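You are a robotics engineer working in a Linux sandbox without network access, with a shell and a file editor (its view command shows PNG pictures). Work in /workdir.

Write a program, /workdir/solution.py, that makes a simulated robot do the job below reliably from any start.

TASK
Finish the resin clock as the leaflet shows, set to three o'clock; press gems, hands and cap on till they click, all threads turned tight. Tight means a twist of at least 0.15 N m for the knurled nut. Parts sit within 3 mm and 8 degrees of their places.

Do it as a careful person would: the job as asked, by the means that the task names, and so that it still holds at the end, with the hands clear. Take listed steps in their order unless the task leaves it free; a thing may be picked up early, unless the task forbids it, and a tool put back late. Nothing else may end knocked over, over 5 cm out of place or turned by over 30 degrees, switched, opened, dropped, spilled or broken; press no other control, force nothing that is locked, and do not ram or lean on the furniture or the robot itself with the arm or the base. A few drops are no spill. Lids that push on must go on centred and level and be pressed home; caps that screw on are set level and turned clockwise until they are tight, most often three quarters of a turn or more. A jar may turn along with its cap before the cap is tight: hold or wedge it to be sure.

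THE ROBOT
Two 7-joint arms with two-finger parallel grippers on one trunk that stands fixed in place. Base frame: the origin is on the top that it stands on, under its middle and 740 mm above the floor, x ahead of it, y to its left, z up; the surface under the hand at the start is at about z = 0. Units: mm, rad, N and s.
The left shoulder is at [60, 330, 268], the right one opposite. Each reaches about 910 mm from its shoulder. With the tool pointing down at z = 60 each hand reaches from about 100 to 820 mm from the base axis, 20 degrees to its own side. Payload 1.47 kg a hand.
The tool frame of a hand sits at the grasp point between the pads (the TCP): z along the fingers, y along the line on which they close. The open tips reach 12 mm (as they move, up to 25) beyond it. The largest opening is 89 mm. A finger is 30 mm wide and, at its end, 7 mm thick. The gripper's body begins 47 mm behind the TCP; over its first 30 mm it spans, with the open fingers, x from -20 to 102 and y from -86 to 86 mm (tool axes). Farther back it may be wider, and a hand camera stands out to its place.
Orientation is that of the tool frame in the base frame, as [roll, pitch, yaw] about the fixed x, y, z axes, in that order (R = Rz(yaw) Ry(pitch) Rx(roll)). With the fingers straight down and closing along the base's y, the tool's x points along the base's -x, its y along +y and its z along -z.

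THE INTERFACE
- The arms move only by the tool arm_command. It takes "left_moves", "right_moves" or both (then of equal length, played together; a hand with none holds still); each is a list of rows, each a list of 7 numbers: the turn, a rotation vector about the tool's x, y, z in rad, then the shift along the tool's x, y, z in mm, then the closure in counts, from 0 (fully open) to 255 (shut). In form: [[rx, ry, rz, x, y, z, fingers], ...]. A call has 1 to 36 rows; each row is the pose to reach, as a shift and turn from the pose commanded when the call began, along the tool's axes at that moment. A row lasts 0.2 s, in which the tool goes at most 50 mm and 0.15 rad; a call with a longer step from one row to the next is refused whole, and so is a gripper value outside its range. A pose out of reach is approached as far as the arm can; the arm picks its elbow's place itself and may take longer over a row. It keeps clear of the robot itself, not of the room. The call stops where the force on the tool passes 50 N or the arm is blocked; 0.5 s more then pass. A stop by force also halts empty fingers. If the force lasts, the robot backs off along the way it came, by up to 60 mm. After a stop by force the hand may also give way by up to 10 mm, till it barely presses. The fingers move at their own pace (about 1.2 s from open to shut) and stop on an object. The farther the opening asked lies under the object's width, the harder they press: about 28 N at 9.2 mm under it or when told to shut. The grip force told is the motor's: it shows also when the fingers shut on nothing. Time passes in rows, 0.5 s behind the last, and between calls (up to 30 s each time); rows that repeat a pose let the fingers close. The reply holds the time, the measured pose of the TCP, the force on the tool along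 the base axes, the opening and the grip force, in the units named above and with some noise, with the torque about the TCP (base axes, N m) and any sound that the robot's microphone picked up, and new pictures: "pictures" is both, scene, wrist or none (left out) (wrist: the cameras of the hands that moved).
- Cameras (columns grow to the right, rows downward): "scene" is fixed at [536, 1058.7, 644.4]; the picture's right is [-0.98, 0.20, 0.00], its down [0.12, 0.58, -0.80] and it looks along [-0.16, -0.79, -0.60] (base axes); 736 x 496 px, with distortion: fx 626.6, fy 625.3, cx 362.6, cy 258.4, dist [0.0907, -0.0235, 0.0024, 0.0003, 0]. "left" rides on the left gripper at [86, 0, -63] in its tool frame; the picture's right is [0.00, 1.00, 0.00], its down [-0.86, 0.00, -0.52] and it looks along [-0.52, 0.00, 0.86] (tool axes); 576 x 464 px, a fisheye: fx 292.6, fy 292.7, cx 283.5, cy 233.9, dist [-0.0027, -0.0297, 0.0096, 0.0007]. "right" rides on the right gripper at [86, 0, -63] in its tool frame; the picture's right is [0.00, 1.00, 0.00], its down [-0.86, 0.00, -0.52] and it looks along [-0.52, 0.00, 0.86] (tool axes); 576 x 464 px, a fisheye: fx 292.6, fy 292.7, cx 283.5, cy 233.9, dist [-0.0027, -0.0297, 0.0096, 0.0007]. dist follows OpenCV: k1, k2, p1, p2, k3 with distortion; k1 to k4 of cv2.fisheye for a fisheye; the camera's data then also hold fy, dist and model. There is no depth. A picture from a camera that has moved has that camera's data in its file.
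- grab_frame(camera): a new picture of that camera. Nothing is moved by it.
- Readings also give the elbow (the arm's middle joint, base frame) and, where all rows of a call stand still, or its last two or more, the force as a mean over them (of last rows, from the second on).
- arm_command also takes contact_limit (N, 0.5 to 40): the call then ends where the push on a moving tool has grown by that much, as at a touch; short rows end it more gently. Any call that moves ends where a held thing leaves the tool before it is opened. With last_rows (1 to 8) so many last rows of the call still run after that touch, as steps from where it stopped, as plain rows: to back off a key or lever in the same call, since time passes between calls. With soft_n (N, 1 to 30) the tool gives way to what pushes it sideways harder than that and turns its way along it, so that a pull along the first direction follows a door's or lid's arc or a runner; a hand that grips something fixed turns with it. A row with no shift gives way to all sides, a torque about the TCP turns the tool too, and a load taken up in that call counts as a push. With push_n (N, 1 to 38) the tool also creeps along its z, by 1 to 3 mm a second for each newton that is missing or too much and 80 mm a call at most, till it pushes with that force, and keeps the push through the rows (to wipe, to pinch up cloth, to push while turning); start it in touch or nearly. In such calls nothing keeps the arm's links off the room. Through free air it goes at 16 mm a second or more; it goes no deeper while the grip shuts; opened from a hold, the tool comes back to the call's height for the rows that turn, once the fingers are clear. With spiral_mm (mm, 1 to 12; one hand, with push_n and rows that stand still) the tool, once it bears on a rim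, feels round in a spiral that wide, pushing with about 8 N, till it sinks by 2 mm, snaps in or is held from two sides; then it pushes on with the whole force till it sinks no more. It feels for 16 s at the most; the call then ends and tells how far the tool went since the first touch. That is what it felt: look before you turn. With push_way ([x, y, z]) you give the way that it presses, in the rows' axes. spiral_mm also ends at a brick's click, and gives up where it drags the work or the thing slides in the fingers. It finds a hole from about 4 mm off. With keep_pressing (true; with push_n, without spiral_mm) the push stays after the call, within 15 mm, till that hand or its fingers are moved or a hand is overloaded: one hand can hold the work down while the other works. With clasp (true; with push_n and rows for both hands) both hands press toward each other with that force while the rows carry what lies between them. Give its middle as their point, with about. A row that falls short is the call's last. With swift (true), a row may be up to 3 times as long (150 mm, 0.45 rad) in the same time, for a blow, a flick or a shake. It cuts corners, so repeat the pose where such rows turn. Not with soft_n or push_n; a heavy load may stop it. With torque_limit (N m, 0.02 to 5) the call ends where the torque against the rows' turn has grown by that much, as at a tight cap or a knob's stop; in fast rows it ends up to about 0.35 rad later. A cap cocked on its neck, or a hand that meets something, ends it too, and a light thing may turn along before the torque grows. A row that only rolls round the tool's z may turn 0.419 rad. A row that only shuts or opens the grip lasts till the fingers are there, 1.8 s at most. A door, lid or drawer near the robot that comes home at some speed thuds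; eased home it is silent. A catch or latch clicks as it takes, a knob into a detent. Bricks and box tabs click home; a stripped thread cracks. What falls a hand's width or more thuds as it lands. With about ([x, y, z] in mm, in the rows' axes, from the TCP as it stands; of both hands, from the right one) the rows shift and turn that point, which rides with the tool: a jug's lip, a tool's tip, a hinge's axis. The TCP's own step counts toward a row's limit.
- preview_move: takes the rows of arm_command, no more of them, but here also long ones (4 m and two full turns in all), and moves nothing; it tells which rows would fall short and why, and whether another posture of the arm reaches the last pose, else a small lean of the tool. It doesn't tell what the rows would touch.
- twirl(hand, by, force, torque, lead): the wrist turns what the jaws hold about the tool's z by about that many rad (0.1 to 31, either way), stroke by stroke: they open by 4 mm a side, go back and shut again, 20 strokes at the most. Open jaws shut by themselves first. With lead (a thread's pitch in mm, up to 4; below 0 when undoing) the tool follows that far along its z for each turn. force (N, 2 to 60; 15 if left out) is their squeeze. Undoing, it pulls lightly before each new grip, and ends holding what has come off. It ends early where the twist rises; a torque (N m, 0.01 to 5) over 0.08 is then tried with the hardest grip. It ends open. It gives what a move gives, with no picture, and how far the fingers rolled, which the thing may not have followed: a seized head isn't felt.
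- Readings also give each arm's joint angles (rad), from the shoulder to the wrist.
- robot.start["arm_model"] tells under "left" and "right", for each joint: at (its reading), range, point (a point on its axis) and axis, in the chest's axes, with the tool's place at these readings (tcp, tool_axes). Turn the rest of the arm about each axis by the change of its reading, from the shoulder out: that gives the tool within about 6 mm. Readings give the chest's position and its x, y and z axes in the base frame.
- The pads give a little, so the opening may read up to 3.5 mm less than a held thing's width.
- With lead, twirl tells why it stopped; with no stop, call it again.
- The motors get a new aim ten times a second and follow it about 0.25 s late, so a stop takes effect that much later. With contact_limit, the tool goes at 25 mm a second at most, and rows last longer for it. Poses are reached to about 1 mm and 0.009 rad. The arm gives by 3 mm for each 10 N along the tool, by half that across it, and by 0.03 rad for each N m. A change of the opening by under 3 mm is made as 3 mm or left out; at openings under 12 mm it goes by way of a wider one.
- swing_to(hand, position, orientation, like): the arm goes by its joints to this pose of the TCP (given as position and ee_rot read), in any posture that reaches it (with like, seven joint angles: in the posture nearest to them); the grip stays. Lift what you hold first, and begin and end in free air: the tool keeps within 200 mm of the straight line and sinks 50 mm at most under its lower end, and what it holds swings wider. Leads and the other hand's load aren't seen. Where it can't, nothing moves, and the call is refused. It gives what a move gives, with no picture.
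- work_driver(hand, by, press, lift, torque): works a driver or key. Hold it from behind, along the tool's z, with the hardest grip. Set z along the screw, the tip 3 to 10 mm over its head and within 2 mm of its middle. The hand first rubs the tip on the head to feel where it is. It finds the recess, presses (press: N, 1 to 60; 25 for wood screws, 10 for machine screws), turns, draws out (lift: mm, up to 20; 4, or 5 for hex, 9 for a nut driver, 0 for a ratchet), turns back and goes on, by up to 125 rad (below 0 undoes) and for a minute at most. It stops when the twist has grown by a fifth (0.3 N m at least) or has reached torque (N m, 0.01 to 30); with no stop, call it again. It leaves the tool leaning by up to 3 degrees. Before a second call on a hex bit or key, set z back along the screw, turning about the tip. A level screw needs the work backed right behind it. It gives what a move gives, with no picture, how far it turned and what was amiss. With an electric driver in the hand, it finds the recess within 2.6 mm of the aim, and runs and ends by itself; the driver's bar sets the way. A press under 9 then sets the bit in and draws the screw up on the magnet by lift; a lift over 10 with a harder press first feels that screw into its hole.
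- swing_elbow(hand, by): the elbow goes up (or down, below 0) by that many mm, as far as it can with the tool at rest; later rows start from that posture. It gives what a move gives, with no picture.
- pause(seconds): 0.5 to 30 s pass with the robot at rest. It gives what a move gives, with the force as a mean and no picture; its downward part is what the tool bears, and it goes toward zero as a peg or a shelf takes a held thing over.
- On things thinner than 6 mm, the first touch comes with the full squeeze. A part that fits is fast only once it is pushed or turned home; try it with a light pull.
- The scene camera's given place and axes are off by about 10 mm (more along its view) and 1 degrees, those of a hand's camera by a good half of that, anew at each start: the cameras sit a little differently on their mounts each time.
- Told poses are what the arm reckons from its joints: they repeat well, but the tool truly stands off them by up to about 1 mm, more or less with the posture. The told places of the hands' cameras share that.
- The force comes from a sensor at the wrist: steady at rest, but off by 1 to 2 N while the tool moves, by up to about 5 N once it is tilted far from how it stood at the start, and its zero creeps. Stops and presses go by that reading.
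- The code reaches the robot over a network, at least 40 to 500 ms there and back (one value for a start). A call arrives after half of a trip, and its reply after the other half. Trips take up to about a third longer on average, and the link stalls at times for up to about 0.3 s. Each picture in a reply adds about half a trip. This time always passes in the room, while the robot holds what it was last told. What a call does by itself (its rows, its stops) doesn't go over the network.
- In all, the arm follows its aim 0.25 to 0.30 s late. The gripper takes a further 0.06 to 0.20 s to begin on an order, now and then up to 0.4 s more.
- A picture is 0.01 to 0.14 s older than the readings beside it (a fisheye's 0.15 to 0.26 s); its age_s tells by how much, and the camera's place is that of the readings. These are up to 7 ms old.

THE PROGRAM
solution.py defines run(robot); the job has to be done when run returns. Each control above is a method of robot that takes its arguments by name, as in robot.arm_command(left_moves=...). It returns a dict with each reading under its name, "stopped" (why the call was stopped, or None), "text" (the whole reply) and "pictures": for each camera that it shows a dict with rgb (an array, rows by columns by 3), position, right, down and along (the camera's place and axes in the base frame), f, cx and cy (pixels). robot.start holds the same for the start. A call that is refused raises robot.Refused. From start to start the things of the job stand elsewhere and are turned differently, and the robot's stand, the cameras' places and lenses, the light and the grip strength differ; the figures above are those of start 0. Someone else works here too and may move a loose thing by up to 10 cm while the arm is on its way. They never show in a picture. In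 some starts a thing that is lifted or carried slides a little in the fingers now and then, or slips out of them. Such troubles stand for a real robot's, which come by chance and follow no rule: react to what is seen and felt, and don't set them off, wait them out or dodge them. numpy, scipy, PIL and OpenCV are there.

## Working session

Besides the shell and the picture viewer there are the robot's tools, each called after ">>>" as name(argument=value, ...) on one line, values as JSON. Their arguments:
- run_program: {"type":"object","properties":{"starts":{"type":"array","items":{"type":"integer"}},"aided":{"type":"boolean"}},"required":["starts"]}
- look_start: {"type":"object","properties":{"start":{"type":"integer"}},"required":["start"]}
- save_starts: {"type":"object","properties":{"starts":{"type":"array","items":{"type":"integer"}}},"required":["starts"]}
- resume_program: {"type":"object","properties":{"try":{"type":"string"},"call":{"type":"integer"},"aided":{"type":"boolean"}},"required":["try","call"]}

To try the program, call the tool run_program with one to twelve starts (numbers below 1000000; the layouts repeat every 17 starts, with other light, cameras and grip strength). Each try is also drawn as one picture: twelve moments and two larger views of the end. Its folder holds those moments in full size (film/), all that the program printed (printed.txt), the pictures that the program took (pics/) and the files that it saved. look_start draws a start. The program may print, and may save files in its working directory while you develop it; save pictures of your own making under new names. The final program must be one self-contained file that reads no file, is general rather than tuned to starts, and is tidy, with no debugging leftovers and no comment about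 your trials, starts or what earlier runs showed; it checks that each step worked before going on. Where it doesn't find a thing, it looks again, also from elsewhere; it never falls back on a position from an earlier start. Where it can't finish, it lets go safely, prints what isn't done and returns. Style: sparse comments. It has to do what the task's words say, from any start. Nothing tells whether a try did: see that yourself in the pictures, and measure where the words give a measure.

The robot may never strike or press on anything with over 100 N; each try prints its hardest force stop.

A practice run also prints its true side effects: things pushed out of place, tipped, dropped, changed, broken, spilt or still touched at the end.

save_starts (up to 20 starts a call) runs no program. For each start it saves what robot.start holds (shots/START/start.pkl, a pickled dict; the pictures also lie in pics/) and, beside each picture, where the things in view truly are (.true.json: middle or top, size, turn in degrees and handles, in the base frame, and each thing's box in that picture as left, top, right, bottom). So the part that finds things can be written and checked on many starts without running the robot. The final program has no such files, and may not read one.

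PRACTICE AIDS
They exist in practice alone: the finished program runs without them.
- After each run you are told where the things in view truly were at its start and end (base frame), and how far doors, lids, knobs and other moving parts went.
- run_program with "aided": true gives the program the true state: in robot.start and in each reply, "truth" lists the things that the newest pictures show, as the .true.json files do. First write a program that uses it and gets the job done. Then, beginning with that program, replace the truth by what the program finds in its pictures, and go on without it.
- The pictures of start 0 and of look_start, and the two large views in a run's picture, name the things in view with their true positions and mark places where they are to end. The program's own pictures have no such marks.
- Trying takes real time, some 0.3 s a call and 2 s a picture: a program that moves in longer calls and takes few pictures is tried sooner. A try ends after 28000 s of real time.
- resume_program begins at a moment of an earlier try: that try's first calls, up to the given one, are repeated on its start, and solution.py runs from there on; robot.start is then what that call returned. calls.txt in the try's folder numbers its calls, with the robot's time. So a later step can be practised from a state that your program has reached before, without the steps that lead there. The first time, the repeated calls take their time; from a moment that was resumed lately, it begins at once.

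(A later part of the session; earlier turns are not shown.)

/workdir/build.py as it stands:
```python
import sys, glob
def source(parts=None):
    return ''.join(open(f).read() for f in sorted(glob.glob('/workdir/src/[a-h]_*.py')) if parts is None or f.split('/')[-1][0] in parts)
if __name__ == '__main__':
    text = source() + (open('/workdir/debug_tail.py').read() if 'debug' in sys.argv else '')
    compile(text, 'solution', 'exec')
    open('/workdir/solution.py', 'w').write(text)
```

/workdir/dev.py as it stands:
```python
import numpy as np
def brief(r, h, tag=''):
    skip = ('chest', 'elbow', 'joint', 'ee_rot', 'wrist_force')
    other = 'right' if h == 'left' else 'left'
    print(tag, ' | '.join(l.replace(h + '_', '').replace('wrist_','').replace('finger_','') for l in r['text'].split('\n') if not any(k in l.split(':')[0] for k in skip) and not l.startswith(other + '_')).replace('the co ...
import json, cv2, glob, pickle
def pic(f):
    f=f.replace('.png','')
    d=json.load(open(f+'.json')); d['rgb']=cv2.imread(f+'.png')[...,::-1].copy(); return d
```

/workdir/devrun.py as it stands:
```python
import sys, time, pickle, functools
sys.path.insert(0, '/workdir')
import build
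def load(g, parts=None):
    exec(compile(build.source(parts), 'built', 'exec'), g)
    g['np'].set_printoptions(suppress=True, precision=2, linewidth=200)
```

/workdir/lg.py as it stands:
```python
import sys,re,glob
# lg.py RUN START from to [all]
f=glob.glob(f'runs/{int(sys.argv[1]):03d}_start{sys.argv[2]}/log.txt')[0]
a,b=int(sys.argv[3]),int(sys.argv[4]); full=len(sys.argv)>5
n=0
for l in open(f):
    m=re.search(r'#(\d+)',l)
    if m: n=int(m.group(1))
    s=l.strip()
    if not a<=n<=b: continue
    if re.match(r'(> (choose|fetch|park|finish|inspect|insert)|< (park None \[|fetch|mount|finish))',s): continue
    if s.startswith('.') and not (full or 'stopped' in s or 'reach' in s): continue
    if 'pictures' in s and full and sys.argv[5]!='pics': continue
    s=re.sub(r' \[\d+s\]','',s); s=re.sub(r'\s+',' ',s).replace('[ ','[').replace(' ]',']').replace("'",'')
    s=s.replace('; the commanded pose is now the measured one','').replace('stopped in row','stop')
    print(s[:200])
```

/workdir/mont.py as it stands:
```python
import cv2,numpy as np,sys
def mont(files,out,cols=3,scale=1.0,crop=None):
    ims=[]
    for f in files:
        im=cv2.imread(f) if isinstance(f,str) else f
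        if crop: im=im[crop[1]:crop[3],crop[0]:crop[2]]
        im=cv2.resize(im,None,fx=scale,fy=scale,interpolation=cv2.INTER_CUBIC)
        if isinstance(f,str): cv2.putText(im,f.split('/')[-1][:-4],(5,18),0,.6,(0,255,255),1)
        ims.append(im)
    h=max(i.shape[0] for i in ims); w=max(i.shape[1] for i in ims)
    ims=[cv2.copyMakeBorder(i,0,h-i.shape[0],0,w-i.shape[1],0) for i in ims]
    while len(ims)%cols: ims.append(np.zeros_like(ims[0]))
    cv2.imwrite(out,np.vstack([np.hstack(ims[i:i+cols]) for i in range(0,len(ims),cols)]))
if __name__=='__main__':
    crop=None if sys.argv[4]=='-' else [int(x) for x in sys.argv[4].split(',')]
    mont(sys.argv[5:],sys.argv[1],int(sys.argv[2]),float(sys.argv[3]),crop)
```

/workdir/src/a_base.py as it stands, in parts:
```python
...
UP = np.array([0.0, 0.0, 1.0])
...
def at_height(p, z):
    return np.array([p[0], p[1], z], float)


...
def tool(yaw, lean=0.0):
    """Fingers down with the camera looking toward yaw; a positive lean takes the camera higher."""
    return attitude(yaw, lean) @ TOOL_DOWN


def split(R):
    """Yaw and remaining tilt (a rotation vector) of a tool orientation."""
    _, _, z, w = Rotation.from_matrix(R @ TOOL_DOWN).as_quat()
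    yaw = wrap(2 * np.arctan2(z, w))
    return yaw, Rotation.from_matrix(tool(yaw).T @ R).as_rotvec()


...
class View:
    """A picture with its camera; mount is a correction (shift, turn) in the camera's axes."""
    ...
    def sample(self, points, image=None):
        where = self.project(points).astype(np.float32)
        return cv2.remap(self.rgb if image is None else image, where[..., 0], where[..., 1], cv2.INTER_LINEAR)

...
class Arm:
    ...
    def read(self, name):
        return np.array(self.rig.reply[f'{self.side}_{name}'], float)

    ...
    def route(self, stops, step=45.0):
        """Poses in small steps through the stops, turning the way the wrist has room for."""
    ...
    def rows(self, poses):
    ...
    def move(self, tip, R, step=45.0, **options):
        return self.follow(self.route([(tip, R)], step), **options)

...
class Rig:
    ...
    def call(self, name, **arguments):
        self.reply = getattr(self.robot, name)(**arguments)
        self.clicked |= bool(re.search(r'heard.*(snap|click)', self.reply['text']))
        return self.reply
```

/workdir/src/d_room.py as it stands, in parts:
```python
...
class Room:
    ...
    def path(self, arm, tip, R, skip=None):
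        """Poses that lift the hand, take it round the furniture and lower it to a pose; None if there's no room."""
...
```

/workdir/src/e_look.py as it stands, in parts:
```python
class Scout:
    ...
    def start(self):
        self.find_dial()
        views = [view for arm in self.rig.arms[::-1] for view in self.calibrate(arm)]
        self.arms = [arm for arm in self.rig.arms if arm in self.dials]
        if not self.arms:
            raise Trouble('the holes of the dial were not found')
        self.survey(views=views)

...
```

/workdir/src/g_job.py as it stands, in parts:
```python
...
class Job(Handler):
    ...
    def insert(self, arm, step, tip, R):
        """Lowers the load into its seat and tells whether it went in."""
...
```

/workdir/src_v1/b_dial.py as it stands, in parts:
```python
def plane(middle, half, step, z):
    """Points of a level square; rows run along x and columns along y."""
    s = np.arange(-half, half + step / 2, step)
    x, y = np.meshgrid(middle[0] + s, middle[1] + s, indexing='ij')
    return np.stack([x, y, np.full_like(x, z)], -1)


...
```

```bash
cd /workdir; python3 lg.py 25 13 272 302 all | cut -c1-200 | tail -32; echo; python3 lg.py 25 2 150 364 | grep -v "^<.*gem \[.*mg inf\|^<[a-z]" | cut -c1-180 | head -70
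```

```text
. #280 704 l [474.4 422.5 8.3] F [-0.6 0. 0.] g 30.1
. #281 706 l [474.3 422.4 9.3] F [-0.5 0.1 0.1] g 18.0
. #282 708 l [474.3 422. 33.6] F [-0.4 0.1 0.] g 18.0
< take True
> set_down #282 l
. #283 714 l [483.2 521.8 110.3] F [-0.7 -0.4 0.3] g 18.0
. #284 716 l [486.4 557.7 110.] F [-0.5 0.1 0.1] g 18.0 left hand out of reach, approached as far as the arm can: row 8 (row 8: joint 1 at its end (1 is at the shoulder); short by 5.0 mm and 0.07 rad)
. #285 717 l swing_elbow {by: 200} [486.2 557.8 109.8] F [-0.5 0.1 0.2] g 18.0
. #286 718 l [486.2 557.8 109.9] F [-0.4 0.1 0.2] g 18.0 left hand out of reach, approached as far as the arm can: row 2 (row 2: joint 1 at its end (1 is at the shoulder); short by 6.0 mm and 0.087 ra
. #287 719 l swing_elbow {by: 200} [486.2 557.8 109.9] F [-0.3 0. 0.2] g 18.0
. #288 725 l [462. 596.3 110.] F [-0.9 0.1 0.2] g 18.0
. #289 728 l [453.2 609.1 31.4] F [-0.2 -0.3 0.2] g 18.0
. #290 729 l [453.2 610. 17.2] F [-0.1 -0.1 -0.2] g 18.0
. #291 731 l {contact_limit: 2.5} [452.9 610.1 13.4] F [-0.4 -0.3 0.6] g 18.0 TOUCH
. #292 733 l [452.9 610. 13.3] F [-0.3 -0.2 -0.1] g 31.7
. #293 734 l [466.2 587. 28.2] F [-0.2 -0.3 -0.3] g 31.7
< set_down None
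. #294 742 l [609.5 251.5 58.2] F [-0.5 -0.9 -0.3] g 88.0
> examine #295 l <orange gem [620.5 277.5 12.5] yaw 0 tilt 0 fl 0 m 0.70 s 308 mg inf>
< examine <orange gem [619.8 276. 9.5] yaw 26 tilt 135 fl 0 m 0.93 s 359 mg 11>
truth [(orange gem, [620.0, 277.0, 8.0], 115.0, 53)]
< choose None
< choose <grip orange gem yaw 206 lean 0.20 swing 0.00 depth 2.0 tip [620.1 276.2 7.6] open 30>
> take #295 l <grip orange gem yaw 206 lean 0.20 swing 0.00 depth 2.0 tip [620.1 276.2 7.6] open 30>
. #296 758 l [609.8 271.4 61.] F [-0.5 -0.1 0.3] g 30.1
. #298 762 l {contact_limit: 8} [616.4 274.8 23.3] F [-0.8 -0.2 0.3] g 30.1
. #299 765 l {contact_limit: 5} [619.5 275.5 7.6] F [-0.7 -0.2 0.4] g 30.1
. #300 767 l [619.4 275.6 7.7] F [-0.9 0.1 0.4] g 18.0
. #301 769 l [619.5 275.7 33.3] F [-0.5 -0.3 0.3] g 18.0
< take True
> set_down #301 l
. #302 774 l [619.3 280.3 199.5] F [-0.8 0. -0.1] g 18.0

< take True
> set_down #155 r
< set_down None
> examine #163 r <black gem [290.2 -760.5 11.] yaw 120 tilt 90 fl 0 m 0.00 s 0 mg 0>
< examine <black gem [289.9 -761.8 11.] yaw 115 tilt 90 fl 0 m 0.85 s 245 mg 151>
truth [(black gem, [292.0, -762.0, 11.0], -150.0, 90)]
< choose <grip black gem yaw 115 lean 1.05 swing -1.57 depth 1.6 tip [291.5 -765.3 14.6] open 34>
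> take #165 r <grip black gem yaw 115 lean 1.05 swing -1.57 depth 1.6 tip [291.5 -765.3 14.6] open 34>
< take True
> set_down #173 r
< set_down None
> examine #181 r <black gem [290.2 -760.5 12.5] yaw 240 tilt 0 fl 0 m 0.00 s 0 mg 0>
< examine <black gem [290.5 -760.5 12.5] yaw 0 tilt 0 fl 0 m 0.89 s 334 mg 123>
truth [(black gem, [290.0, -760.0, 11.0], -40.0, 0)]
< choose <grip black gem yaw 225 lean 0.00 swing 0.00 depth 2.0 tip [290.5 -760.5 10.5] open 34>
> take #185 r <grip black gem yaw 225 lean 0.00 swing 0.00 depth 2.0 tip [290.5 -760.5 10.5] open 34>
< take True
> mount #192 r black gem at 6
> find_hole #192 r 6
. #193 454 r [336.5 -424.6 109.3] F [-0.4 -0.5 -0.2] g 0.0 stop 11 (right hand): the held thing left the tool
< find_hole [265.2 -270.4 32.]
> recover #193 r
> search #193 r [336.5 -424.6 109.3]
< search None
< recover None
> survey #198 False
< survey None
> examine #222 r <black gem [464. -37.8 12.5] yaw 0 tilt 0 fl 0 m 0.61 s 110 mg 137>
< examine <black gem [461.7 -36.9 11.] yaw 139 tilt 90 fl 0 m 0.76 s 259 mg 91>
truth [(black gem, [464.0, -39.0, 11.0], -133.0, 90)]
< choose <grip black gem yaw 199 lean 0.00 swing 0.00 depth 2.0 tip [461.7 -36.9 9.] open 34>
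> take #224 r <grip black gem yaw 199 lean 0.00 swing 0.00 depth 2.0 tip [461.7 -36.9 9.] open 34>
< take True
> set_down #232 r
< set_down None
> examine #239 r <black gem [220.2 -795.5 11.] yaw 120 tilt 90 fl 0 m 0.00 s 0 mg 0>
< examine <black gem [220.5 -793.5 11.] yaw 112 tilt 90 fl 0 m 0.87 s 286 mg 106>
truth [(black gem, [221.0, -796.0, 11.0], -150.0, 90)]
< choose <grip black gem yaw 112 lean 0.93 swing -1.57 depth 0.4 tip [221.3 -795.4 13.2] open 34>
> take #241 r <grip black gem yaw 112 lean 0.93 swing -1.57 depth 0.4 tip [221.3 -795.4 13.2] open 34>
< take True
> set_down #249 r
< set_down None
> examine #256 r <black gem [290.2 -760.5 12.5] yaw 120 tilt 0 fl 0 m 0.00 s 0 mg 0>
< examine <black gem [291.9 -759.1 12.5] yaw 0 tilt 0 fl 0 m 0.91 s 368 mg 110>
truth [(black gem, [292.0, -758.0, 11.0], -105.0, 0)]
< choose <grip black gem yaw 180 lean 0.00 swing 0.00 depth 2.0 tip [291.9 -759.1 10.5] open 34>
> take #260 r <grip black gem yaw 180 lean 0.00 swing 0.00 depth 2.0 tip [291.9 -759.1 10.5] open 34>
< take True
> mount #266 r black gem at 6
> find_hole #266 r 6
< find_hole [265.8 -270.7 32.]
< insert True
< inspect <black gem [266.7 -270.4 36.5] yaw 180 tilt 0 fl 24 m 0.95 s 294 mg 0>
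truth [(black gem, [266.0, -270.0, 35.0], -90.0, 0)]
> survey #277 False
< survey None
> survey #304 True
< survey None
```

```bash
cd /workdir; ls runs/025_start2/pics | grep png | tr '\n' ' ' | cut -c1-1500; grep -n "" runs/025_start2/calls.txt | sed -n 250,275p | tr '\n' ';'; sed -n '/> survey #304/,$p' runs/025_start2/log.txt | grep "^ *<" | cut -c1-110
```

```text
000_left.png 000_right.png 000_scene.png 011_left.png 014_left.png 016_left.png 019_left.png 022_left.png 031_right.png 034_right.png 036_right.png 039_right.png 042_right.png 049_right.png 054_right.png 058_right.png 063_right.png 070_right.png 075_right.png 078_right.png 084_right.png 087_right.png 092_right.png 096_right.png 099_right.png 103_right.png 106_right.png 115_right.png 126_right.png 139_right.png 142_right.png 145_right.png 150_right.png 153_right.png 162_right.png 173_right.png 185_right.png 188_right.png 192_right.png 195_right.png 203_right.png 207_right.png 211_right.png 215_right.png 223_right.png 238_right.png 241_right.png 246_right.png 262_right.png 265_right.png 270_right.png 273_right.png 284_right.png 288_right.png 292_right.png 297_right.png 300_right.png 305_right.png 309_right.png 314_right.png 318_right.png 327_right.png 330_right.png 340_right.png 344_right.png 347_right.png 350_right.png 366_right.png 369_right.png 373_right.png 388_right.png 391_right.png 394_right.png 398_right.png 406_right.png 415_right.png 420_right.png 424_right.png 427_right.png 431_right.png 435_right.png 440_right.png 443_right.png 447_right.png 450_right.png 454_right.png 465_left.png 468_left.png 473_left.png 476_left.png 481_left.png 484_left.png 488_left.png 491_left.png 495_left.png 503_right.png 507_right.png 510_right.png 514_right.png 517_right.png 521_right.png 524_right.png 528_right.png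 532_right.png 536_right.png 539_right.png 543_right.png 
250:250 468.4 s preview_move;251:251 470.6 s arm_command;252:252 471.5 s arm_command;253:253 471.7 s preview_move;254:254 471.8 s preview_move;255:255 472.0 s preview_move;256:256 476.0 s arm_command;257:257 476.9 s arm_command;258:258 477.1 s preview_move;259:259 479.2 s arm_command;260:260 480.0 s arm_command;261:261 480.3 s preview_move;262:262 480.4 s preview_move;263:263 480.5 s preview_move;264:264 484.6 s arm_command;265:265 485.5 s arm_command;266:266 485.7 s preview_move;267:267 490.8 s arm_command;268:268 492.1 s arm_command;269:269 492.9 s arm_command;270:270 493.2 s preview_move;271:271 493.4 s preview_move;272:272 498.5 s arm_command;273:273 499.3 s arm_command;274:274 499.6 s preview_move;275:275 499.7 s preview_move;    < park None [665s]
    < park None [716s]
  < survey None [794s]
      <rosette [ 119.4 -183.3    4. ] yaw 7 tilt 0 fl 0 m 0.85 s 1156 mg inf>
      <hour hand [ 368.4 -441.7    4.5] yaw 255 tilt 0 fl 0 m 0.37 s 380 mg 36>
      <red gem [ 465.5 -105.7   12.5] yaw 0 tilt 0 fl 0 m 0.85 s 326 mg inf>
      <green gem [535.2 -48.7  12.5] yaw 0 tilt 0 fl 0 m 0.85 s 353 mg inf>
      <orange gem [ 200.5 -264.7   12.5] yaw 0 tilt 0 fl 0 m 0.88 s 360 mg inf>
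      <purple gem [ 197.7 -176.1   12.5] yaw 0 tilt 0 fl 0 m 0.79 s 318 mg inf>
      <nut [ 174.2 -338.6    4.5] yaw 0 tilt 0 fl 0 m 0.82 s 520 mg 921>
      <orange gem [ 366.  -125.7   12.5] yaw 0 tilt 0 fl 0 m 0.84 s 338 mg inf>
      <red gem [483.5 -28.6  12.5] yaw 0 tilt 0 fl 0 m 0.87 s 347 mg inf>
      <green gem [231.6 -34.   12.5] yaw 0 tilt 0 fl 0 m 0.80 s 307 mg inf>
      <minute hand [ 410.5 -570.7    4.5] yaw 357 tilt 0 fl 0 m 0.69 s 448 mg 357>
      <purple gem [145.6 -90.   12.5] yaw 0 tilt 0 fl 0 m 0.78 s 315 mg inf>
      <cap [ 268.1 -490.     6. ] yaw 0 tilt 0 fl 0 m 0.63 s 166 mg 1066>
      <minute hand [ 487.2 -269.9    4.5] yaw 270 tilt 0 fl 0 m 0.41 s 248 mg 327>
```

```bash
cd /workdir; python3 mont.py v/m.png 2 1.0 - runs/025_start2/pics/{270,273}_right.png
```

```text
(no output)
```

View /workdir/v/m.png

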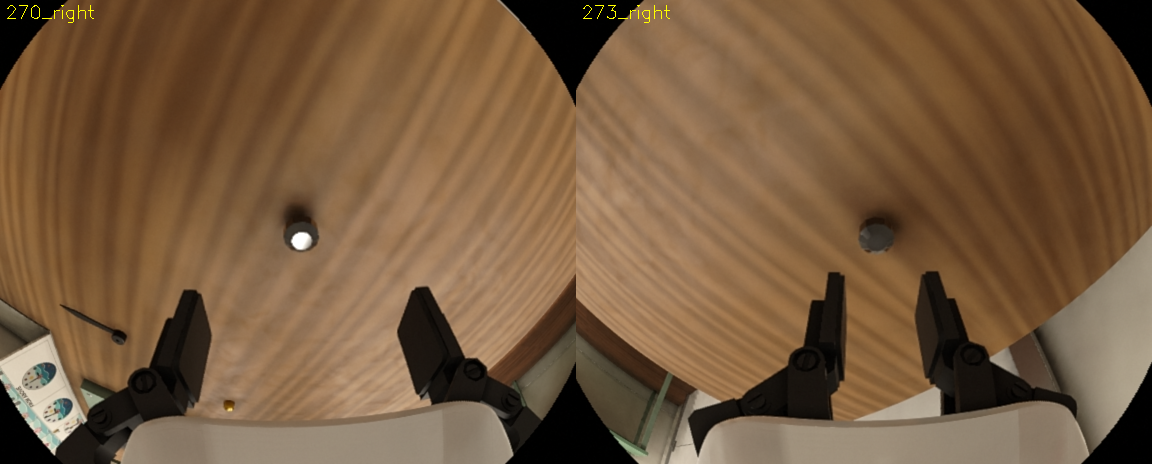

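```bash
cd /workdir; python3 - <<'E'
import devrun
devrun.load(globals(),'abcde')
from dev import pic
from mont import mont
ims=[]
for n in ('284','288','292','297','300','305','309','314'):
    v=View(pic(f'runs/025_start2/pics/{n}_right')); P=plane([365,-460],60,.4,5)
    ims.append(v.sample(P)[...,::-1].copy())
mont(ims,'v/m.png',4,1.0)
E
```

```text
(no output)
```

View /workdir/v/m.png

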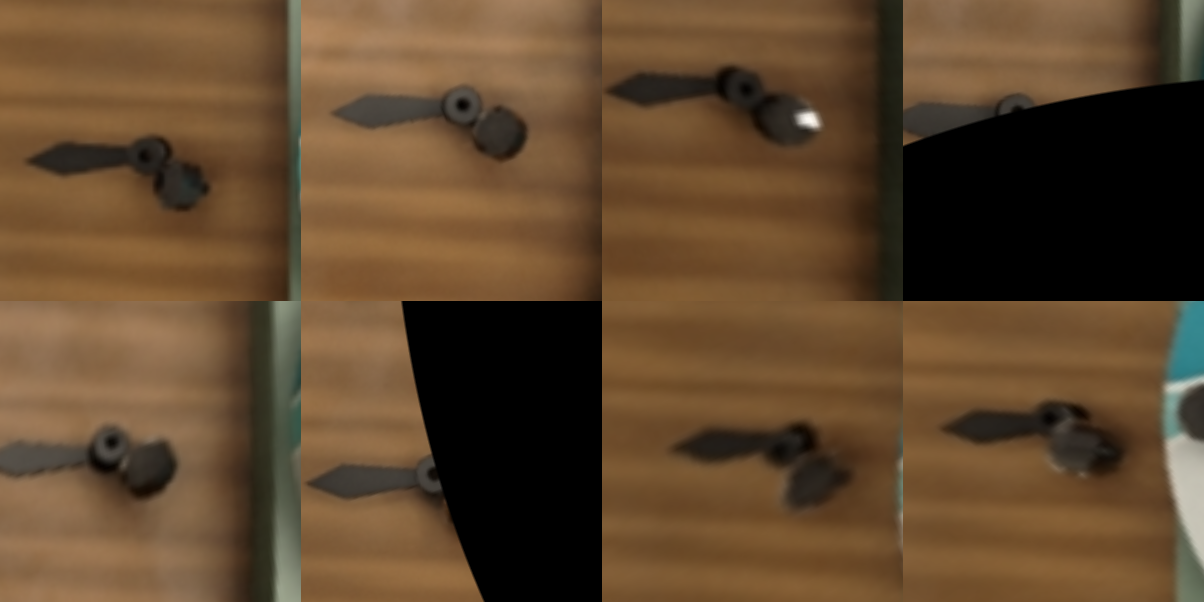

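```bash
cd /workdir; L=runs/025_start12/log.txt; grep -n "> mount\|recover\|> survey" $L | sed 's/  */ /g' | cut -d: -f2 | cut -c1-40 | tr '\n' ';'; echo; n=$(grep "> recover" $L | head -1| grep -o '#[0-9]*' | tr -d '#'); python3 lg.py 25 12 $((n-10)) $((n+6)) all | cut -c1-200
```

```text
> survey #30 ;> mount #72 r black gem at 12;> mount #105 r black gem at 3;> mount #133 r black gem at 6;> mount #168 r black gem at 9;> mount #198 r red gem at 1;> mount #230 r red gem at 2;> mount #265 l orange gem at 4;> mount #286 r orange gem at 4;> mount #311 r orange gem at 5;> mount #340 r purple gem at 10;> mount #376 r purple gem at 11;> mount #413 r green gem at 7;> mount #448 r green gem at 8;> mount #480 r rosette; > recover #481 r; < recover None [900s];> mount #495 r rosette;> mount #513 r nut;> mount #539 r hour hand at 3;> mount #558 r minute hand at 12;> mount #592 r cap; > recover #593 r; < recover None [1291s]; > survey #613 False; > survey #654 False; > survey #699 False; > survey #741 False; > survey #782 False; > survey #821 False; > survey #862 False; > recover #918 r; < recover None [2111s];> mount #935 r cap;
. #471 992 r [493. -359.6 55.9] F [-0.5 -0.8 1.2] g 88.1
> examine #472 r <rosette [477.7 -365.7 4.] yaw 29 tilt 0 fl 0 m 0.89 s 1450 mg inf>
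. #473 997 r [488.9 -376.9 56.3] F [-0.4 -0.8 1.] g 88.1
< examine <rosette [477.5 -365.9 4.] yaw 29 tilt 0 fl 0 m 0.94 s 1588 mg inf>
truth [(pink rosette, [477.0, -366.0, 4.0], 74.0, 0)]
< choose <grip rosette yaw 97 lean 0.00 swing 0.00 depth 2.5 tip [477.5 -365.9 1.5] open 55>
> take #474 r <grip rosette yaw 97 lean 0.00 swing 0.00 depth 2.5 tip [477.5 -365.9 1.5] open 55>
. #475 1004 r [478. -365.5 56.8] F [-0.7 -0.7 1.] g 55.1
. #477 1007 r {contact_limit: 8} [477.3 -365.3 17.] F [-0.5 -1. 1.] g 55.1
. #478 1010 r {contact_limit: 5} [477.1 -366.4 2.3] F [-0.4 -0.9 1.] g 55.1
. #479 1012 r [477.6 -366.4 2.5] F [-0.3 -1. 1.3] g 41.5
. #480 1013 r [477.5 -366.4 27.] F [-0.4 -1.3 0.6] g 41.5
< take True
> mount #480 r rosette
. #481 1014 r [468.8 -354.1 110.1] F [-0.4 -0.9 1.2] g 14.3 stop 4 (right hand): the held thing left the tool
< insert False
> recover #481 r
> search #481 r [468.8 -354.1 110.1]
. #482 1017 r [469. -354.5 210.3] F [-0.5 -0.6 0.9] g 88.4
. #484 1022 r [525.9 -329.9 200.5] F [-0.4 -1. 1.] g 88.4
< search None
< recover None
. #486 1030 r [519.2 -373.5 56.4] F [-0.2 -0.8 1.] g 88.4
> examine #487 r <rosette [502.5 -374.5 4.] yaw 5 tilt 0 fl 0 m 0.91 s 1445 mg inf>
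```

```bash
cd /workdir; python3 lg.py 25 12 583 613 all | cut -c1-200;  python3 lg.py 25 12 640 654 | grep -v "^<[a-z]" | cut -c1-200; python3 lg.py 25 12 895 936 | grep -v "^<[a-z]" | cut -c1-200; sed -n '/> survey #613/,/> examine/p' runs/025_start12/log.txt | grep "^ *<" | cut -c1-110
```

```text
> examine #583 r <cap [550.3 -410.3 6.] yaw 0 tilt 0 fl 0 m 0.67 s 255 mg 785>
. #584 1388 r [565. -416.6 58.] F [-0.2 -1.4 1.6] g 88.7
< examine <cap [550.3 -410.3 6.] yaw 0 tilt 0 fl 0 m 0.61 s 247 mg 80>
truth []
< choose <grip cap yaw 30 lean 0.00 swing 0.00 depth 3.5 tip [550.3 -410.3 2.5] open 26>
> take #585 r <grip cap yaw 30 lean 0.00 swing 0.00 depth 3.5 tip [550.3 -410.3 2.5] open 26>
. #586 1395 r [550.3 -410.5 109.6] F [-0.5 -1.4 1.3] g 25.5
. #587 1396 r [550. -409.7 57.4] F [-0.4 -1.4 1.3] g 25.5
. #589 1399 r {contact_limit: 8} [550.6 -410.8 18.4] F [-0.8 -1.3 1.3] g 25.5
. #590 1402 r {contact_limit: 5} [550.1 -409.7 2.9] F [-0.5 -1.5 1.4] g 25.5
. #591 1403 r [550.1 -409.7 2.9] F [-0.6 -1.4 1.4] g 13.9
. #592 1404 r [550. -409.9 27.6] F [-0.7 -1.5 0.8] g 13.9
< take True
> mount #592 r cap
. #593 1408 r [451.8 -301.7 109.8] F [-1.1 -1.8 1.2] g 0.0 heard: thud stop 16 (right hand): the held thing left the tool
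< insert False
> recover #593 r
> search #593 r [451.8 -301.7 109.8]
. #594 1411 r [451.9 -302.3 210.1] F [-0.7 -1.8 1.3] g 88.7
. #596 1416 r [509. -277.7 200.7] F [-0.7 -1.5 1.4] g 88.7
< search None
< recover None
. #598 1425 r [485.9 -358.9 59.] F [-0.8 -1.7 1.3] g 88.7
> examine #599 r <cap [475. -348.2 6.] yaw 0 tilt 0 fl 0 m 0.64 s 146 mg 632>
. #600 1429 r [469.3 -363.5 58.5] F [-0.6 -1.5 1.6] g 88.7
. #602 1436 r [472.4 -353.9 110.4] F [-0.9 -1.5 1.7] g 88.7
. #603 1440 r [475.4 -346.8 60.5] F [-0.6 -1.7 1.8] g 88.7
. #605 1446 r [491.2 -341.8 58.7] F [-0.5 -1.7 1.4] g 88.7
< examine <cap [476.1 -348.1 7.] yaw 354 tilt 90 fl 0 m 0.70 s 241 mg 69>
truth []
< choose None
< choose <grip cap yaw 174 lean 0.00 swing 0.00 depth 3.5 tip [476.1 -348.1 3.5] open 26>
> take #606 r <grip cap yaw 174 lean 0.00 swing 0.00 depth 3.5 tip [476.1 -348.1 3.5] open 26>
. #607 1450 r [475.9 -348.1 58.4] F [-1. -1.5 1.6] g 25.8
. #609 1453 r {contact_limit: 8} [476.2 -348.2 19.4] F [-0.8 -1.6 1.3] g 25.8
. #610 1456 r {contact_limit: 5} [476.1 -348.6 3.3] F [-0.6 -1.4 1.7] g 25.8
. #611 1457 r [476.2 -348.5 3.3] F [-0.7 -1.4 1.8] g 16.0
. #612 1458 r [476.2 -348.5 3.3] F [-0.8 -1.5 1.8] g 25.5
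. #613 1460 r [475.9 -347.9 33.6] F [-0.8 -1.3 1.5] g 25.5
< take False
> survey #613 False
> examine #640 r <cap [475.1 -347.5 6.] yaw 0 tilt 0 fl 0 m 0.73 s 206 mg 1001>
< examine <cap [475.8 -347.6 7.] yaw 11 tilt 90 fl 0 m 0.75 s 243 mg 61>
truth []
< choose None
< choose <grip cap yaw 191 lean 0.00 swing 0.00 depth 3.5 tip [475.8 -347.6 3.5] open 26>
> take #647 r <grip cap yaw 191 lean 0.00 swing 0.00 depth 3.5 tip [475.8 -347.6 3.5] open 26>
< take False
> survey #654 False
< take True
> set_down #899 r
< set_down None
> examine #906 r <cap [480.9 -568.7 7.] yaw 90 tilt 90 fl 0 m 0.00 s 0 mg 0>
< examine <cap [482. -566.5 7.] yaw 267 tilt 90 fl 0 m 0.64 s 235 mg 41>
truth []
< choose <grip cap yaw 267 lean 0.00 swing 0.00 depth 3.5 tip [482. -566.5 3.5] open 26>
> take #910 r <grip cap yaw 267 lean 0.00 swing 0.00 depth 3.5 tip [482. -566.5 3.5] open 26>
< take True
> set_down #917 r
. #918 2392 r [492.5 -546.2 110.7] F [-0.4 -1.8 1.7] g 0.0 heard: thud stop 7 (right hand): the held thing left the tool
> recover #918 r
> search #918 r [492.5 -546.2 110.7]
< search None
< recover None
< set_down None
> examine #924 r <cap [426. -467.2 6.] yaw 0 tilt 0 fl 0 m 0.56 s 175 mg 794>
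< examine <cap [426. -467.5 6.] yaw 0 tilt 0 fl 0 m 0.57 s 236 mg 79>
truth []
< choose <grip cap yaw 150 lean 0.00 swing 0.00 depth 3.5 tip [426. -467.5 2.5] open 26>
> take #926 r <grip cap yaw 150 lean 0.00 swing 0.00 depth 3.5 tip [426. -467.5 2.5] open 26>
< take True
> mount #935 r cap
    < park None [1320s]
  < survey None [1389s]
      <cap [ 475.1 -347.5    6. ] yaw 0 tilt 0 fl 0 m 0.73 s 206 mg 1001>
      <purple gem [ 353.4 -131.9   32.5] yaw 0 tilt 0 fl 20 m 0.79 s 430 mg 5>
      <nut [ 433.7 -212.9   36.5] yaw 0 tilt 0 fl 32 m 0.57 s 297 mg 143>
      <minute hand [ 444.  -105.7    4.5] yaw 313 tilt 0 fl 0 m 0.36 s 247 mg 221>
      <minute hand [ 307.1 -169.3   24.5] yaw 55 tilt 0 fl 20 m 0.35 s 86 mg 20>
  < park None [1389s]
```

```bash
cd /workdir; awk '$2>700 {printf "%s:%s:%s ", $1,$2,substr($4,1,3)}' runs/025_start13/calls.txt | cut -c1-900; echo; python3 lg.py 25 13 255 283 | cut -c1-180; grep -h "went since" runs/025_start*/log.txt | sed 's/.*#//; s/F \[.*went since//' | cut -c1-190; python3 - <<'E'
import pickle
s=pickle.load(open('shots/13/start.pkl','rb'))
for j in s['arm_model']['left']['joints'] if 'joints' in s['arm_model']['left'] else s['arm_model']['left']: print(j)
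E
```

```text
344:700.3:arm 345:703.5:arm 346:704.5:arm 347:706.0:arm 348:707.6:arm 349:708.2:pre 350:713.5:arm 351:715.9:arm 352:716.9:swi 353:718.1:arm 354:719.2:swi 355:719.5:pre 356:719.7:pre 357:720.0:pre 358:725.3:arm 359:727.8:arm 360:728.8:arm 361:731.3:arm 362:732.6:arm 363:734.2:arm 364:734.5:pre 365:734.7:pre 366:735.0:pre 367:735.2:pre 368:735.5:pre 369:735.7:pre 370:736.0:pre 371:736.2:pre 372:736.5:pre 373:736.8:pre 374:737.0:pre 375:737.3:pre 376:737.5:pre 377:741.5:arm 378:742.5:arm 379:742.8:pre 380:743.0:pre 381:743.4:pre 382:743.6:pre 383:743.8:pre 384:744.1:pre 385:744.3:pre 386:744.5:pre 387:744.8:pre 388:745.0:pre 389:745.3:pre 390:745.5:pre 391:745.7:pre 392:746.0:pre 393:746.2:pre 394:746.5:pre 395:746.8:pre 396:747.0:pre 397:747.3:pre 398:747.6:pre 399:747.9:pre 400:748.1:pre 401:748.4:pre 402:748.6:pre 403:748.9:pre 404:749.1:pre 405:749.4:pre 406:749.6:pre 407:750.2:pre 408:

. #258 654 l {push_n: 12, spiral_mm: 4} [393.3 99.2 34.7] F [-0.8 -0.5 0.9] g 18.0 the left tool went since the first touch: [-1.2, 1.1, -6.3] heard: snap stop 2 (left hand): it sa
< insert True
< inspect <red gem [394.2 98.5 36.5] yaw 255 tilt 0 fl 24 m 0.71 s 259 mg 0>
truth [(red gem, [394.0, 99.0, 35.0], 8.0, 0)]
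> examine #264 l <orange gem [474.8 419.9 12.5] yaw 0 tilt 0 fl 0 m 0.73 s 294 mg inf>
< examine <orange gem [473.3 420.3 8.5] yaw 0 tilt 180 fl 0 m 0.84 s 431 mg 68>
truth [(orange gem, [473.0, 421.0, 11.0], -4.0, 180)]
< choose <grip orange gem yaw 67 lean 1.05 swing -1.57 depth -0.2 tip [472. 417.2 14.7] open 30>
> take #266 l <grip orange gem yaw 67 lean 1.05 swing -1.57 depth -0.2 tip [472. 417.2 14.7] open 30>
. #268 678 l [490.9 458.7 104.2] F [-0.7 0.3 0.1] g 30.1 left hand out of reach, approached as far as the arm can: row 13 (row 13: joint 1, 7 at its end (1 is at the shoulder); sho
. #270 680 l [490.9 458.6 109.4] F [-0.5 0. 0.1] g 30.1 left hand out of reach, approached as far as the arm can: row 2 (row 2: joint 1, 7 at its end (1 is at the shoulder); short 
< take False
> examine #273 l <orange gem [473.3 420.3 8.5] yaw 0 tilt 180 fl 0 m 0.84 s 431 mg 68>
< examine <orange gem [473.1 420.1 8.5] yaw 0 tilt 180 fl 0 m 0.73 s 253 mg 68>
truth [(orange gem, [473.0, 421.0, 11.0], -4.0, 180)]
< choose <grip orange gem yaw 225 lean -0.52 swing 1.57 depth -1.3 tip [474.7 421.8 8.7] open 30>
> take #275 l <grip orange gem yaw 225 lean -0.52 swing 1.57 depth -1.3 tip [474.7 421.8 8.7] open 30>
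< take True
> set_down #282 l
165 420 l  {'push_n': 12, 'spiral_mm': 4} [347.8 258.7  37. ]  the first touch: [-2.3, 1.7, 0.3] stopped in row 2 (left hand): it sank and bears again, or is held from two sides; the command
307 727 l  {'push_n': 12, 'spiral_mm': 4} [323.6 166.3  35. ]  the first touch: [-3.0, -0.7, -4.6] stopped in row 2 (left hand): it sank and bears again, or is held from two sides; the comma
375 849 l  {'push_n': 12, 'spiral_mm': 4} [508.5 215.6  35. ]  the first touch: [-1.4, 0.4, -6.0] heard: snap stopped in row 2 (left hand): it sank and bears again, or is held from two sides
175 402 r  {'push_n': 12, 'spiral_mm': 4} [ 309.5 -152.4   38.4]  the first touch: [0.4, -0.8, 0.0] stopped in row 2 (right hand): it sank and bears again, or is held from two sides; the com
237 537 r  {'push_n': 12, 'spiral_mm': 4} [ 468.2 -245.9   35.9]  the first touch: [-1.3, -2.4, -0.3]
351 775 r  {'push_n': 12, 'spiral_mm': 4} [ 349.8 -129.7   38.4]  the first touch: [-1.6, -3.0, -1.8] stopped in row 2 (right hand): it sank and bears again, or is held from two sides; the c
386 837 r  {'push_n': 12, 'spiral_mm': 4} [ 410.5 -126.1   35.7]  the first touch: [1.2, -1.0, 0.3] stopped in row 2 (right hand): it sank and bears again, or is held from two sides; the com
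565 1356 r  {'push_n': 12, 'spiral_mm': 4} [ 375.9 -218.8   64.5]  the first touch: [-1.1, -0.1, 0.2] stopped in row 2 (right hand): it sank and bears again, or is held from two sides; the c
138 384 l  {'push_n': 12, 'spiral_mm': 4} [348.5 258.3  34.5]  the first touch: [-2.1, 1.6, -1.1] heard: snap stopped in row 2 (left hand): it sank and bears again, or is held from two sides
227 582 l  {'push_n': 12, 'spiral_mm': 4} [443.5  98.9  35.3]  the first touch: [2.3, 0.9, 0.2] stopped in row 2 (left hand): it sank and bears again, or is held from two sides; the commande
258 654 l  {'push_n': 12, 'spiral_mm': 4} [393.3  99.2  34.7]  the first touch: [-1.2, 1.1, -6.3] heard: snap stopped in row 2 (left hand): it sank and bears again, or is held from two sides
at
range
point
axis
slides
tcp
tool_axes
```

```bash
cd /workdir; python3 - <<'E'
import pickle, numpy as np
np.set_printoptions(suppress=True,precision=2,linewidth=200)
s=pickle.load(open('shots/13/start.pkl','rb'))
for side in ('left','right'):
    m=s['arm_model'][side]
    for i in range(7): print(side[0],i+1,round(m['at'][i],2),np.array(m['range'][i]),np.array(m['point'][i]),np.array(m['axis'][i]))
    print(np.array(m['tcp']), np.array(m['tool_axes']).ravel())
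E
cat > solution.py <<'E'
import sys; sys.path.insert(0, '/workdir')
import devrun
devrun.load(globals(), 'abcde')
def run(robot):
    rig = Rig(robot); arm = rig.arms[0]
    def show(t): print(t, arm.tip, np.degrees(split(arm.R)[0]).round(), arm.read('joint angles'), arm.read('elbow'), rig.reply['text'].split('\n')[-1][:150] if 'text' in rig.reply else '')
    show('start')
    r = robot.preview_move(left_moves=arm.rows(arm.route([(arm.tip+50*UP, tool(split(arm.R)[0]+1.5))]))); print(r['text'][:600])
    r = robot.preview_move(left_moves=arm.rows(arm.route([(arm.tip+50*UP, tool(split(arm.R)[0]-1.5))]))); print(r['text'][:600])
    arm.move(at_height(arm.tip,150), tool(split(arm.R)[0])); show('up')
    rig.call('swing_elbow', hand='left', by=200); show('elbow')
    rig.call('swing_elbow', hand='left', by=200); show('elbow')
E
```

```text
l 1 -1.26 [-3.05  3.05] [ 60. 330.   0.] [ 0.  0. -1.]
l 2 -0.39 [-2.02  2.06] [ 60. 330.   0.] [-0.95  0.31  0.  ]
l 3 0.76 [-3.05  3.05] [ 25.9 223.7 270.9] [ 0.12  0.36 -0.92]
l 4 2.16 [-0.05  3.16] [ 71.1 246.  285.4] [-0.49  0.83  0.26]
l 5 0.28 [-3.05  3.05] [368.4 431.1 259.2] [-0.78 -0.56  0.29]
l 6 1.28 [-1.66  3.11] [368.4 431.1 259.2] [-0.58  0.82 -0.  ]
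l 7 2.53 [-3.05  3.05] [430.5 475.1 162.2] [-0.  0.  1.]
[430.5 475.   12.4] [-1. -0. -0. -0.  1. -0.  0. -0. -1.]
r 1 0.54 [-3.05  3.05] [  60. -330.    0.] [0. 0. 1.]
r 2 0.16 [-2.02  2.06] [  60. -330.    0.] [-0.52  0.86  0.  ]
r 3 0.16 [-3.05  3.05] [  99.9 -305.9  289.3] [0.14 0.08 0.99]
r 4 1.73 [-0.05  3.16] [ 139.3 -272.2  281.1] [-0.65  0.76  0.03]
r 5 -0.03 [-3.05  3.05] [405.2 -45.5 246.7] [ 0.72  0.62 -0.32]
r 6 1.25 [-1.66  3.11] [405.2 -45.5 246.7] [-0.65  0.76  0.  ]
r 7 -2.43 [-3.05  3.05] [462.8   4.2 149.7] [ 0.  0. -1.]
[462.8   4.2  -0.1] [-1. -0. -0. -0.  1.  0.  0.  0. -1.]
```

>>> resume_program(try="025_start13", call=378, aided=true)

```text
start 13: the program ran to its end; ended at 747 s after 5 calls; force stops 0; side effects: none; picture: runs/026_start13/film.png
truly, at the start (base frame, mm): pink rosette middle [165.0, 12.0, 4.0], turned -163.0 degrees; red gem middle [703.0, 314.0, 11.0], turned -98.0 degrees; red gem middle [366.0, 368.0, 11.0], turned 60.0 degrees; black gem middle [253.0, 391.0, 11.0], turned 102.0 degrees; orange gem middle [473.0, 421.0, 11.0], turned -4.0 degrees; orange gem middle [620.0, 277.0, 8.0], turned 115.0 degrees; black gem middle [605.0, 228.0, 11.0], turned -154.0 degrees; green gem middle [653.0, 303.0, 11.0], turned -4.0 degrees; green gem middle [791.0, 398.0, 11.0], turned -17.0 degrees; black gem middle [602.0, 549.0, 11.0], turned 56.0 degrees; purple gem middle [401.0, 409.0, 11.0], turned 66.0 degrees; purple gem middle [368.0, 497.0, 11.0], turned 45.0 degrees; black gem middle [337.0, 400.0, 11.0], turned 179.0 degrees; knurled nut middle [265.0, 99.0, 5.0], turned -116.0 degrees; hour hand middle [37.0, 170.0, 5.0], turned -92.0 degrees; minute hand middle [283.0, 5.0, 5.0],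 turned 21.0 degrees
truly, at the end (base frame, mm): pink rosette middle [165.0, 12.0, 4.0], turned -163.0 degrees; red gem middle [394.0, 99.0, 35.0], turned 8.0 degrees; red gem middle [443.0, 99.0, 35.0], turned 164.0 degrees; black gem middle [485.0, 124.0, 35.0], turned 56.0 degrees; orange gem middle [455.0, 607.0, 9.0], turned 30.0 degrees; orange gem middle [620.0, 277.0, 8.0], turned 115.0 degrees; black gem middle [485.0, 258.0, 35.0], turned 129.0 degrees; green gem middle [653.0, 303.0, 11.0], turned -4.0 degrees; green gem middle [791.0, 398.0, 11.0], turned -17.0 degrees; black gem middle [351.0, 124.0, 35.0], turned 145.0 degrees; purple gem middle [401.0, 409.0, 11.0], turned 66.0 degrees; purple gem middle [368.0, 497.0, 11.0], turned 45.0 degrees; black gem middle [351.0, 258.0, 35.0], turned -77.0 degrees; knurled nut middle [265.0, 99.0, 5.0], turned -116.0 degrees; hour hand middle [37.0, 170.0, 5.0], turned -92.0 degrees; minute hand middle [283.0, 5.0, 5.0], turned 21.0 degrees
start [609.97 251.8   58.68] -112.0 [-2.56 -1.03  2.83  1.07  2.81 -1.1  -1.4 ] [301.1 191.9 377. ] chest axes: [[1.0, 0.0, 0.0], [0.0, 1.0, 0.0], [0.0, 0.0, 1.0]]
left hand would fall short: row 4, 5, 6, 7, 8, 9, 10, 11, 12, 13, 14, 15, 16 (row 4: joint 3 at its end (1 is at the shoulder); short by 3.0 mm and 0.087 rad; another posture of the arm reaches the last pose)
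left hand would fall short: row 11, 12, 13, 14, 15, 16 (row 11: joint 3, 5 at its end (1 is at the shoulder); short by 4.0 mm and 0.122 rad; another posture of the arm reaches the last pose)
up [608.   253.57 131.08] -112.0 [-2.9  -0.96  3.06  0.81  3.06 -1.35 -1.74] [323.1 269.1 393.1] chest axes: [[1.0, 0.0001, 0.0], [-0.0001, 1.0, 0.0], [0.0, 0.0, 1.0]]
elbow [608.1  253.37 130.88] -112.0 [-2.9  -0.96  3.06  0.81  3.06 -1.35 -1.74] [323.1 269.1 393.1] chest axes: [[1.0, 0.0, 0.0], [0.0, 1.0, 0.0], [0.0, 0.0, 1.0]]
elbow [608.1  253.37 130.98] -112.0 [-2.9  -0.96  3.06  0.81  3.06 -1.35 -1.74] [323.1 269.1 393.1] chest axes: [[1.0, 0.0, 0.0], [0.0, 1.0, 0.0], [0.0, 0.0, 1.0]]
```

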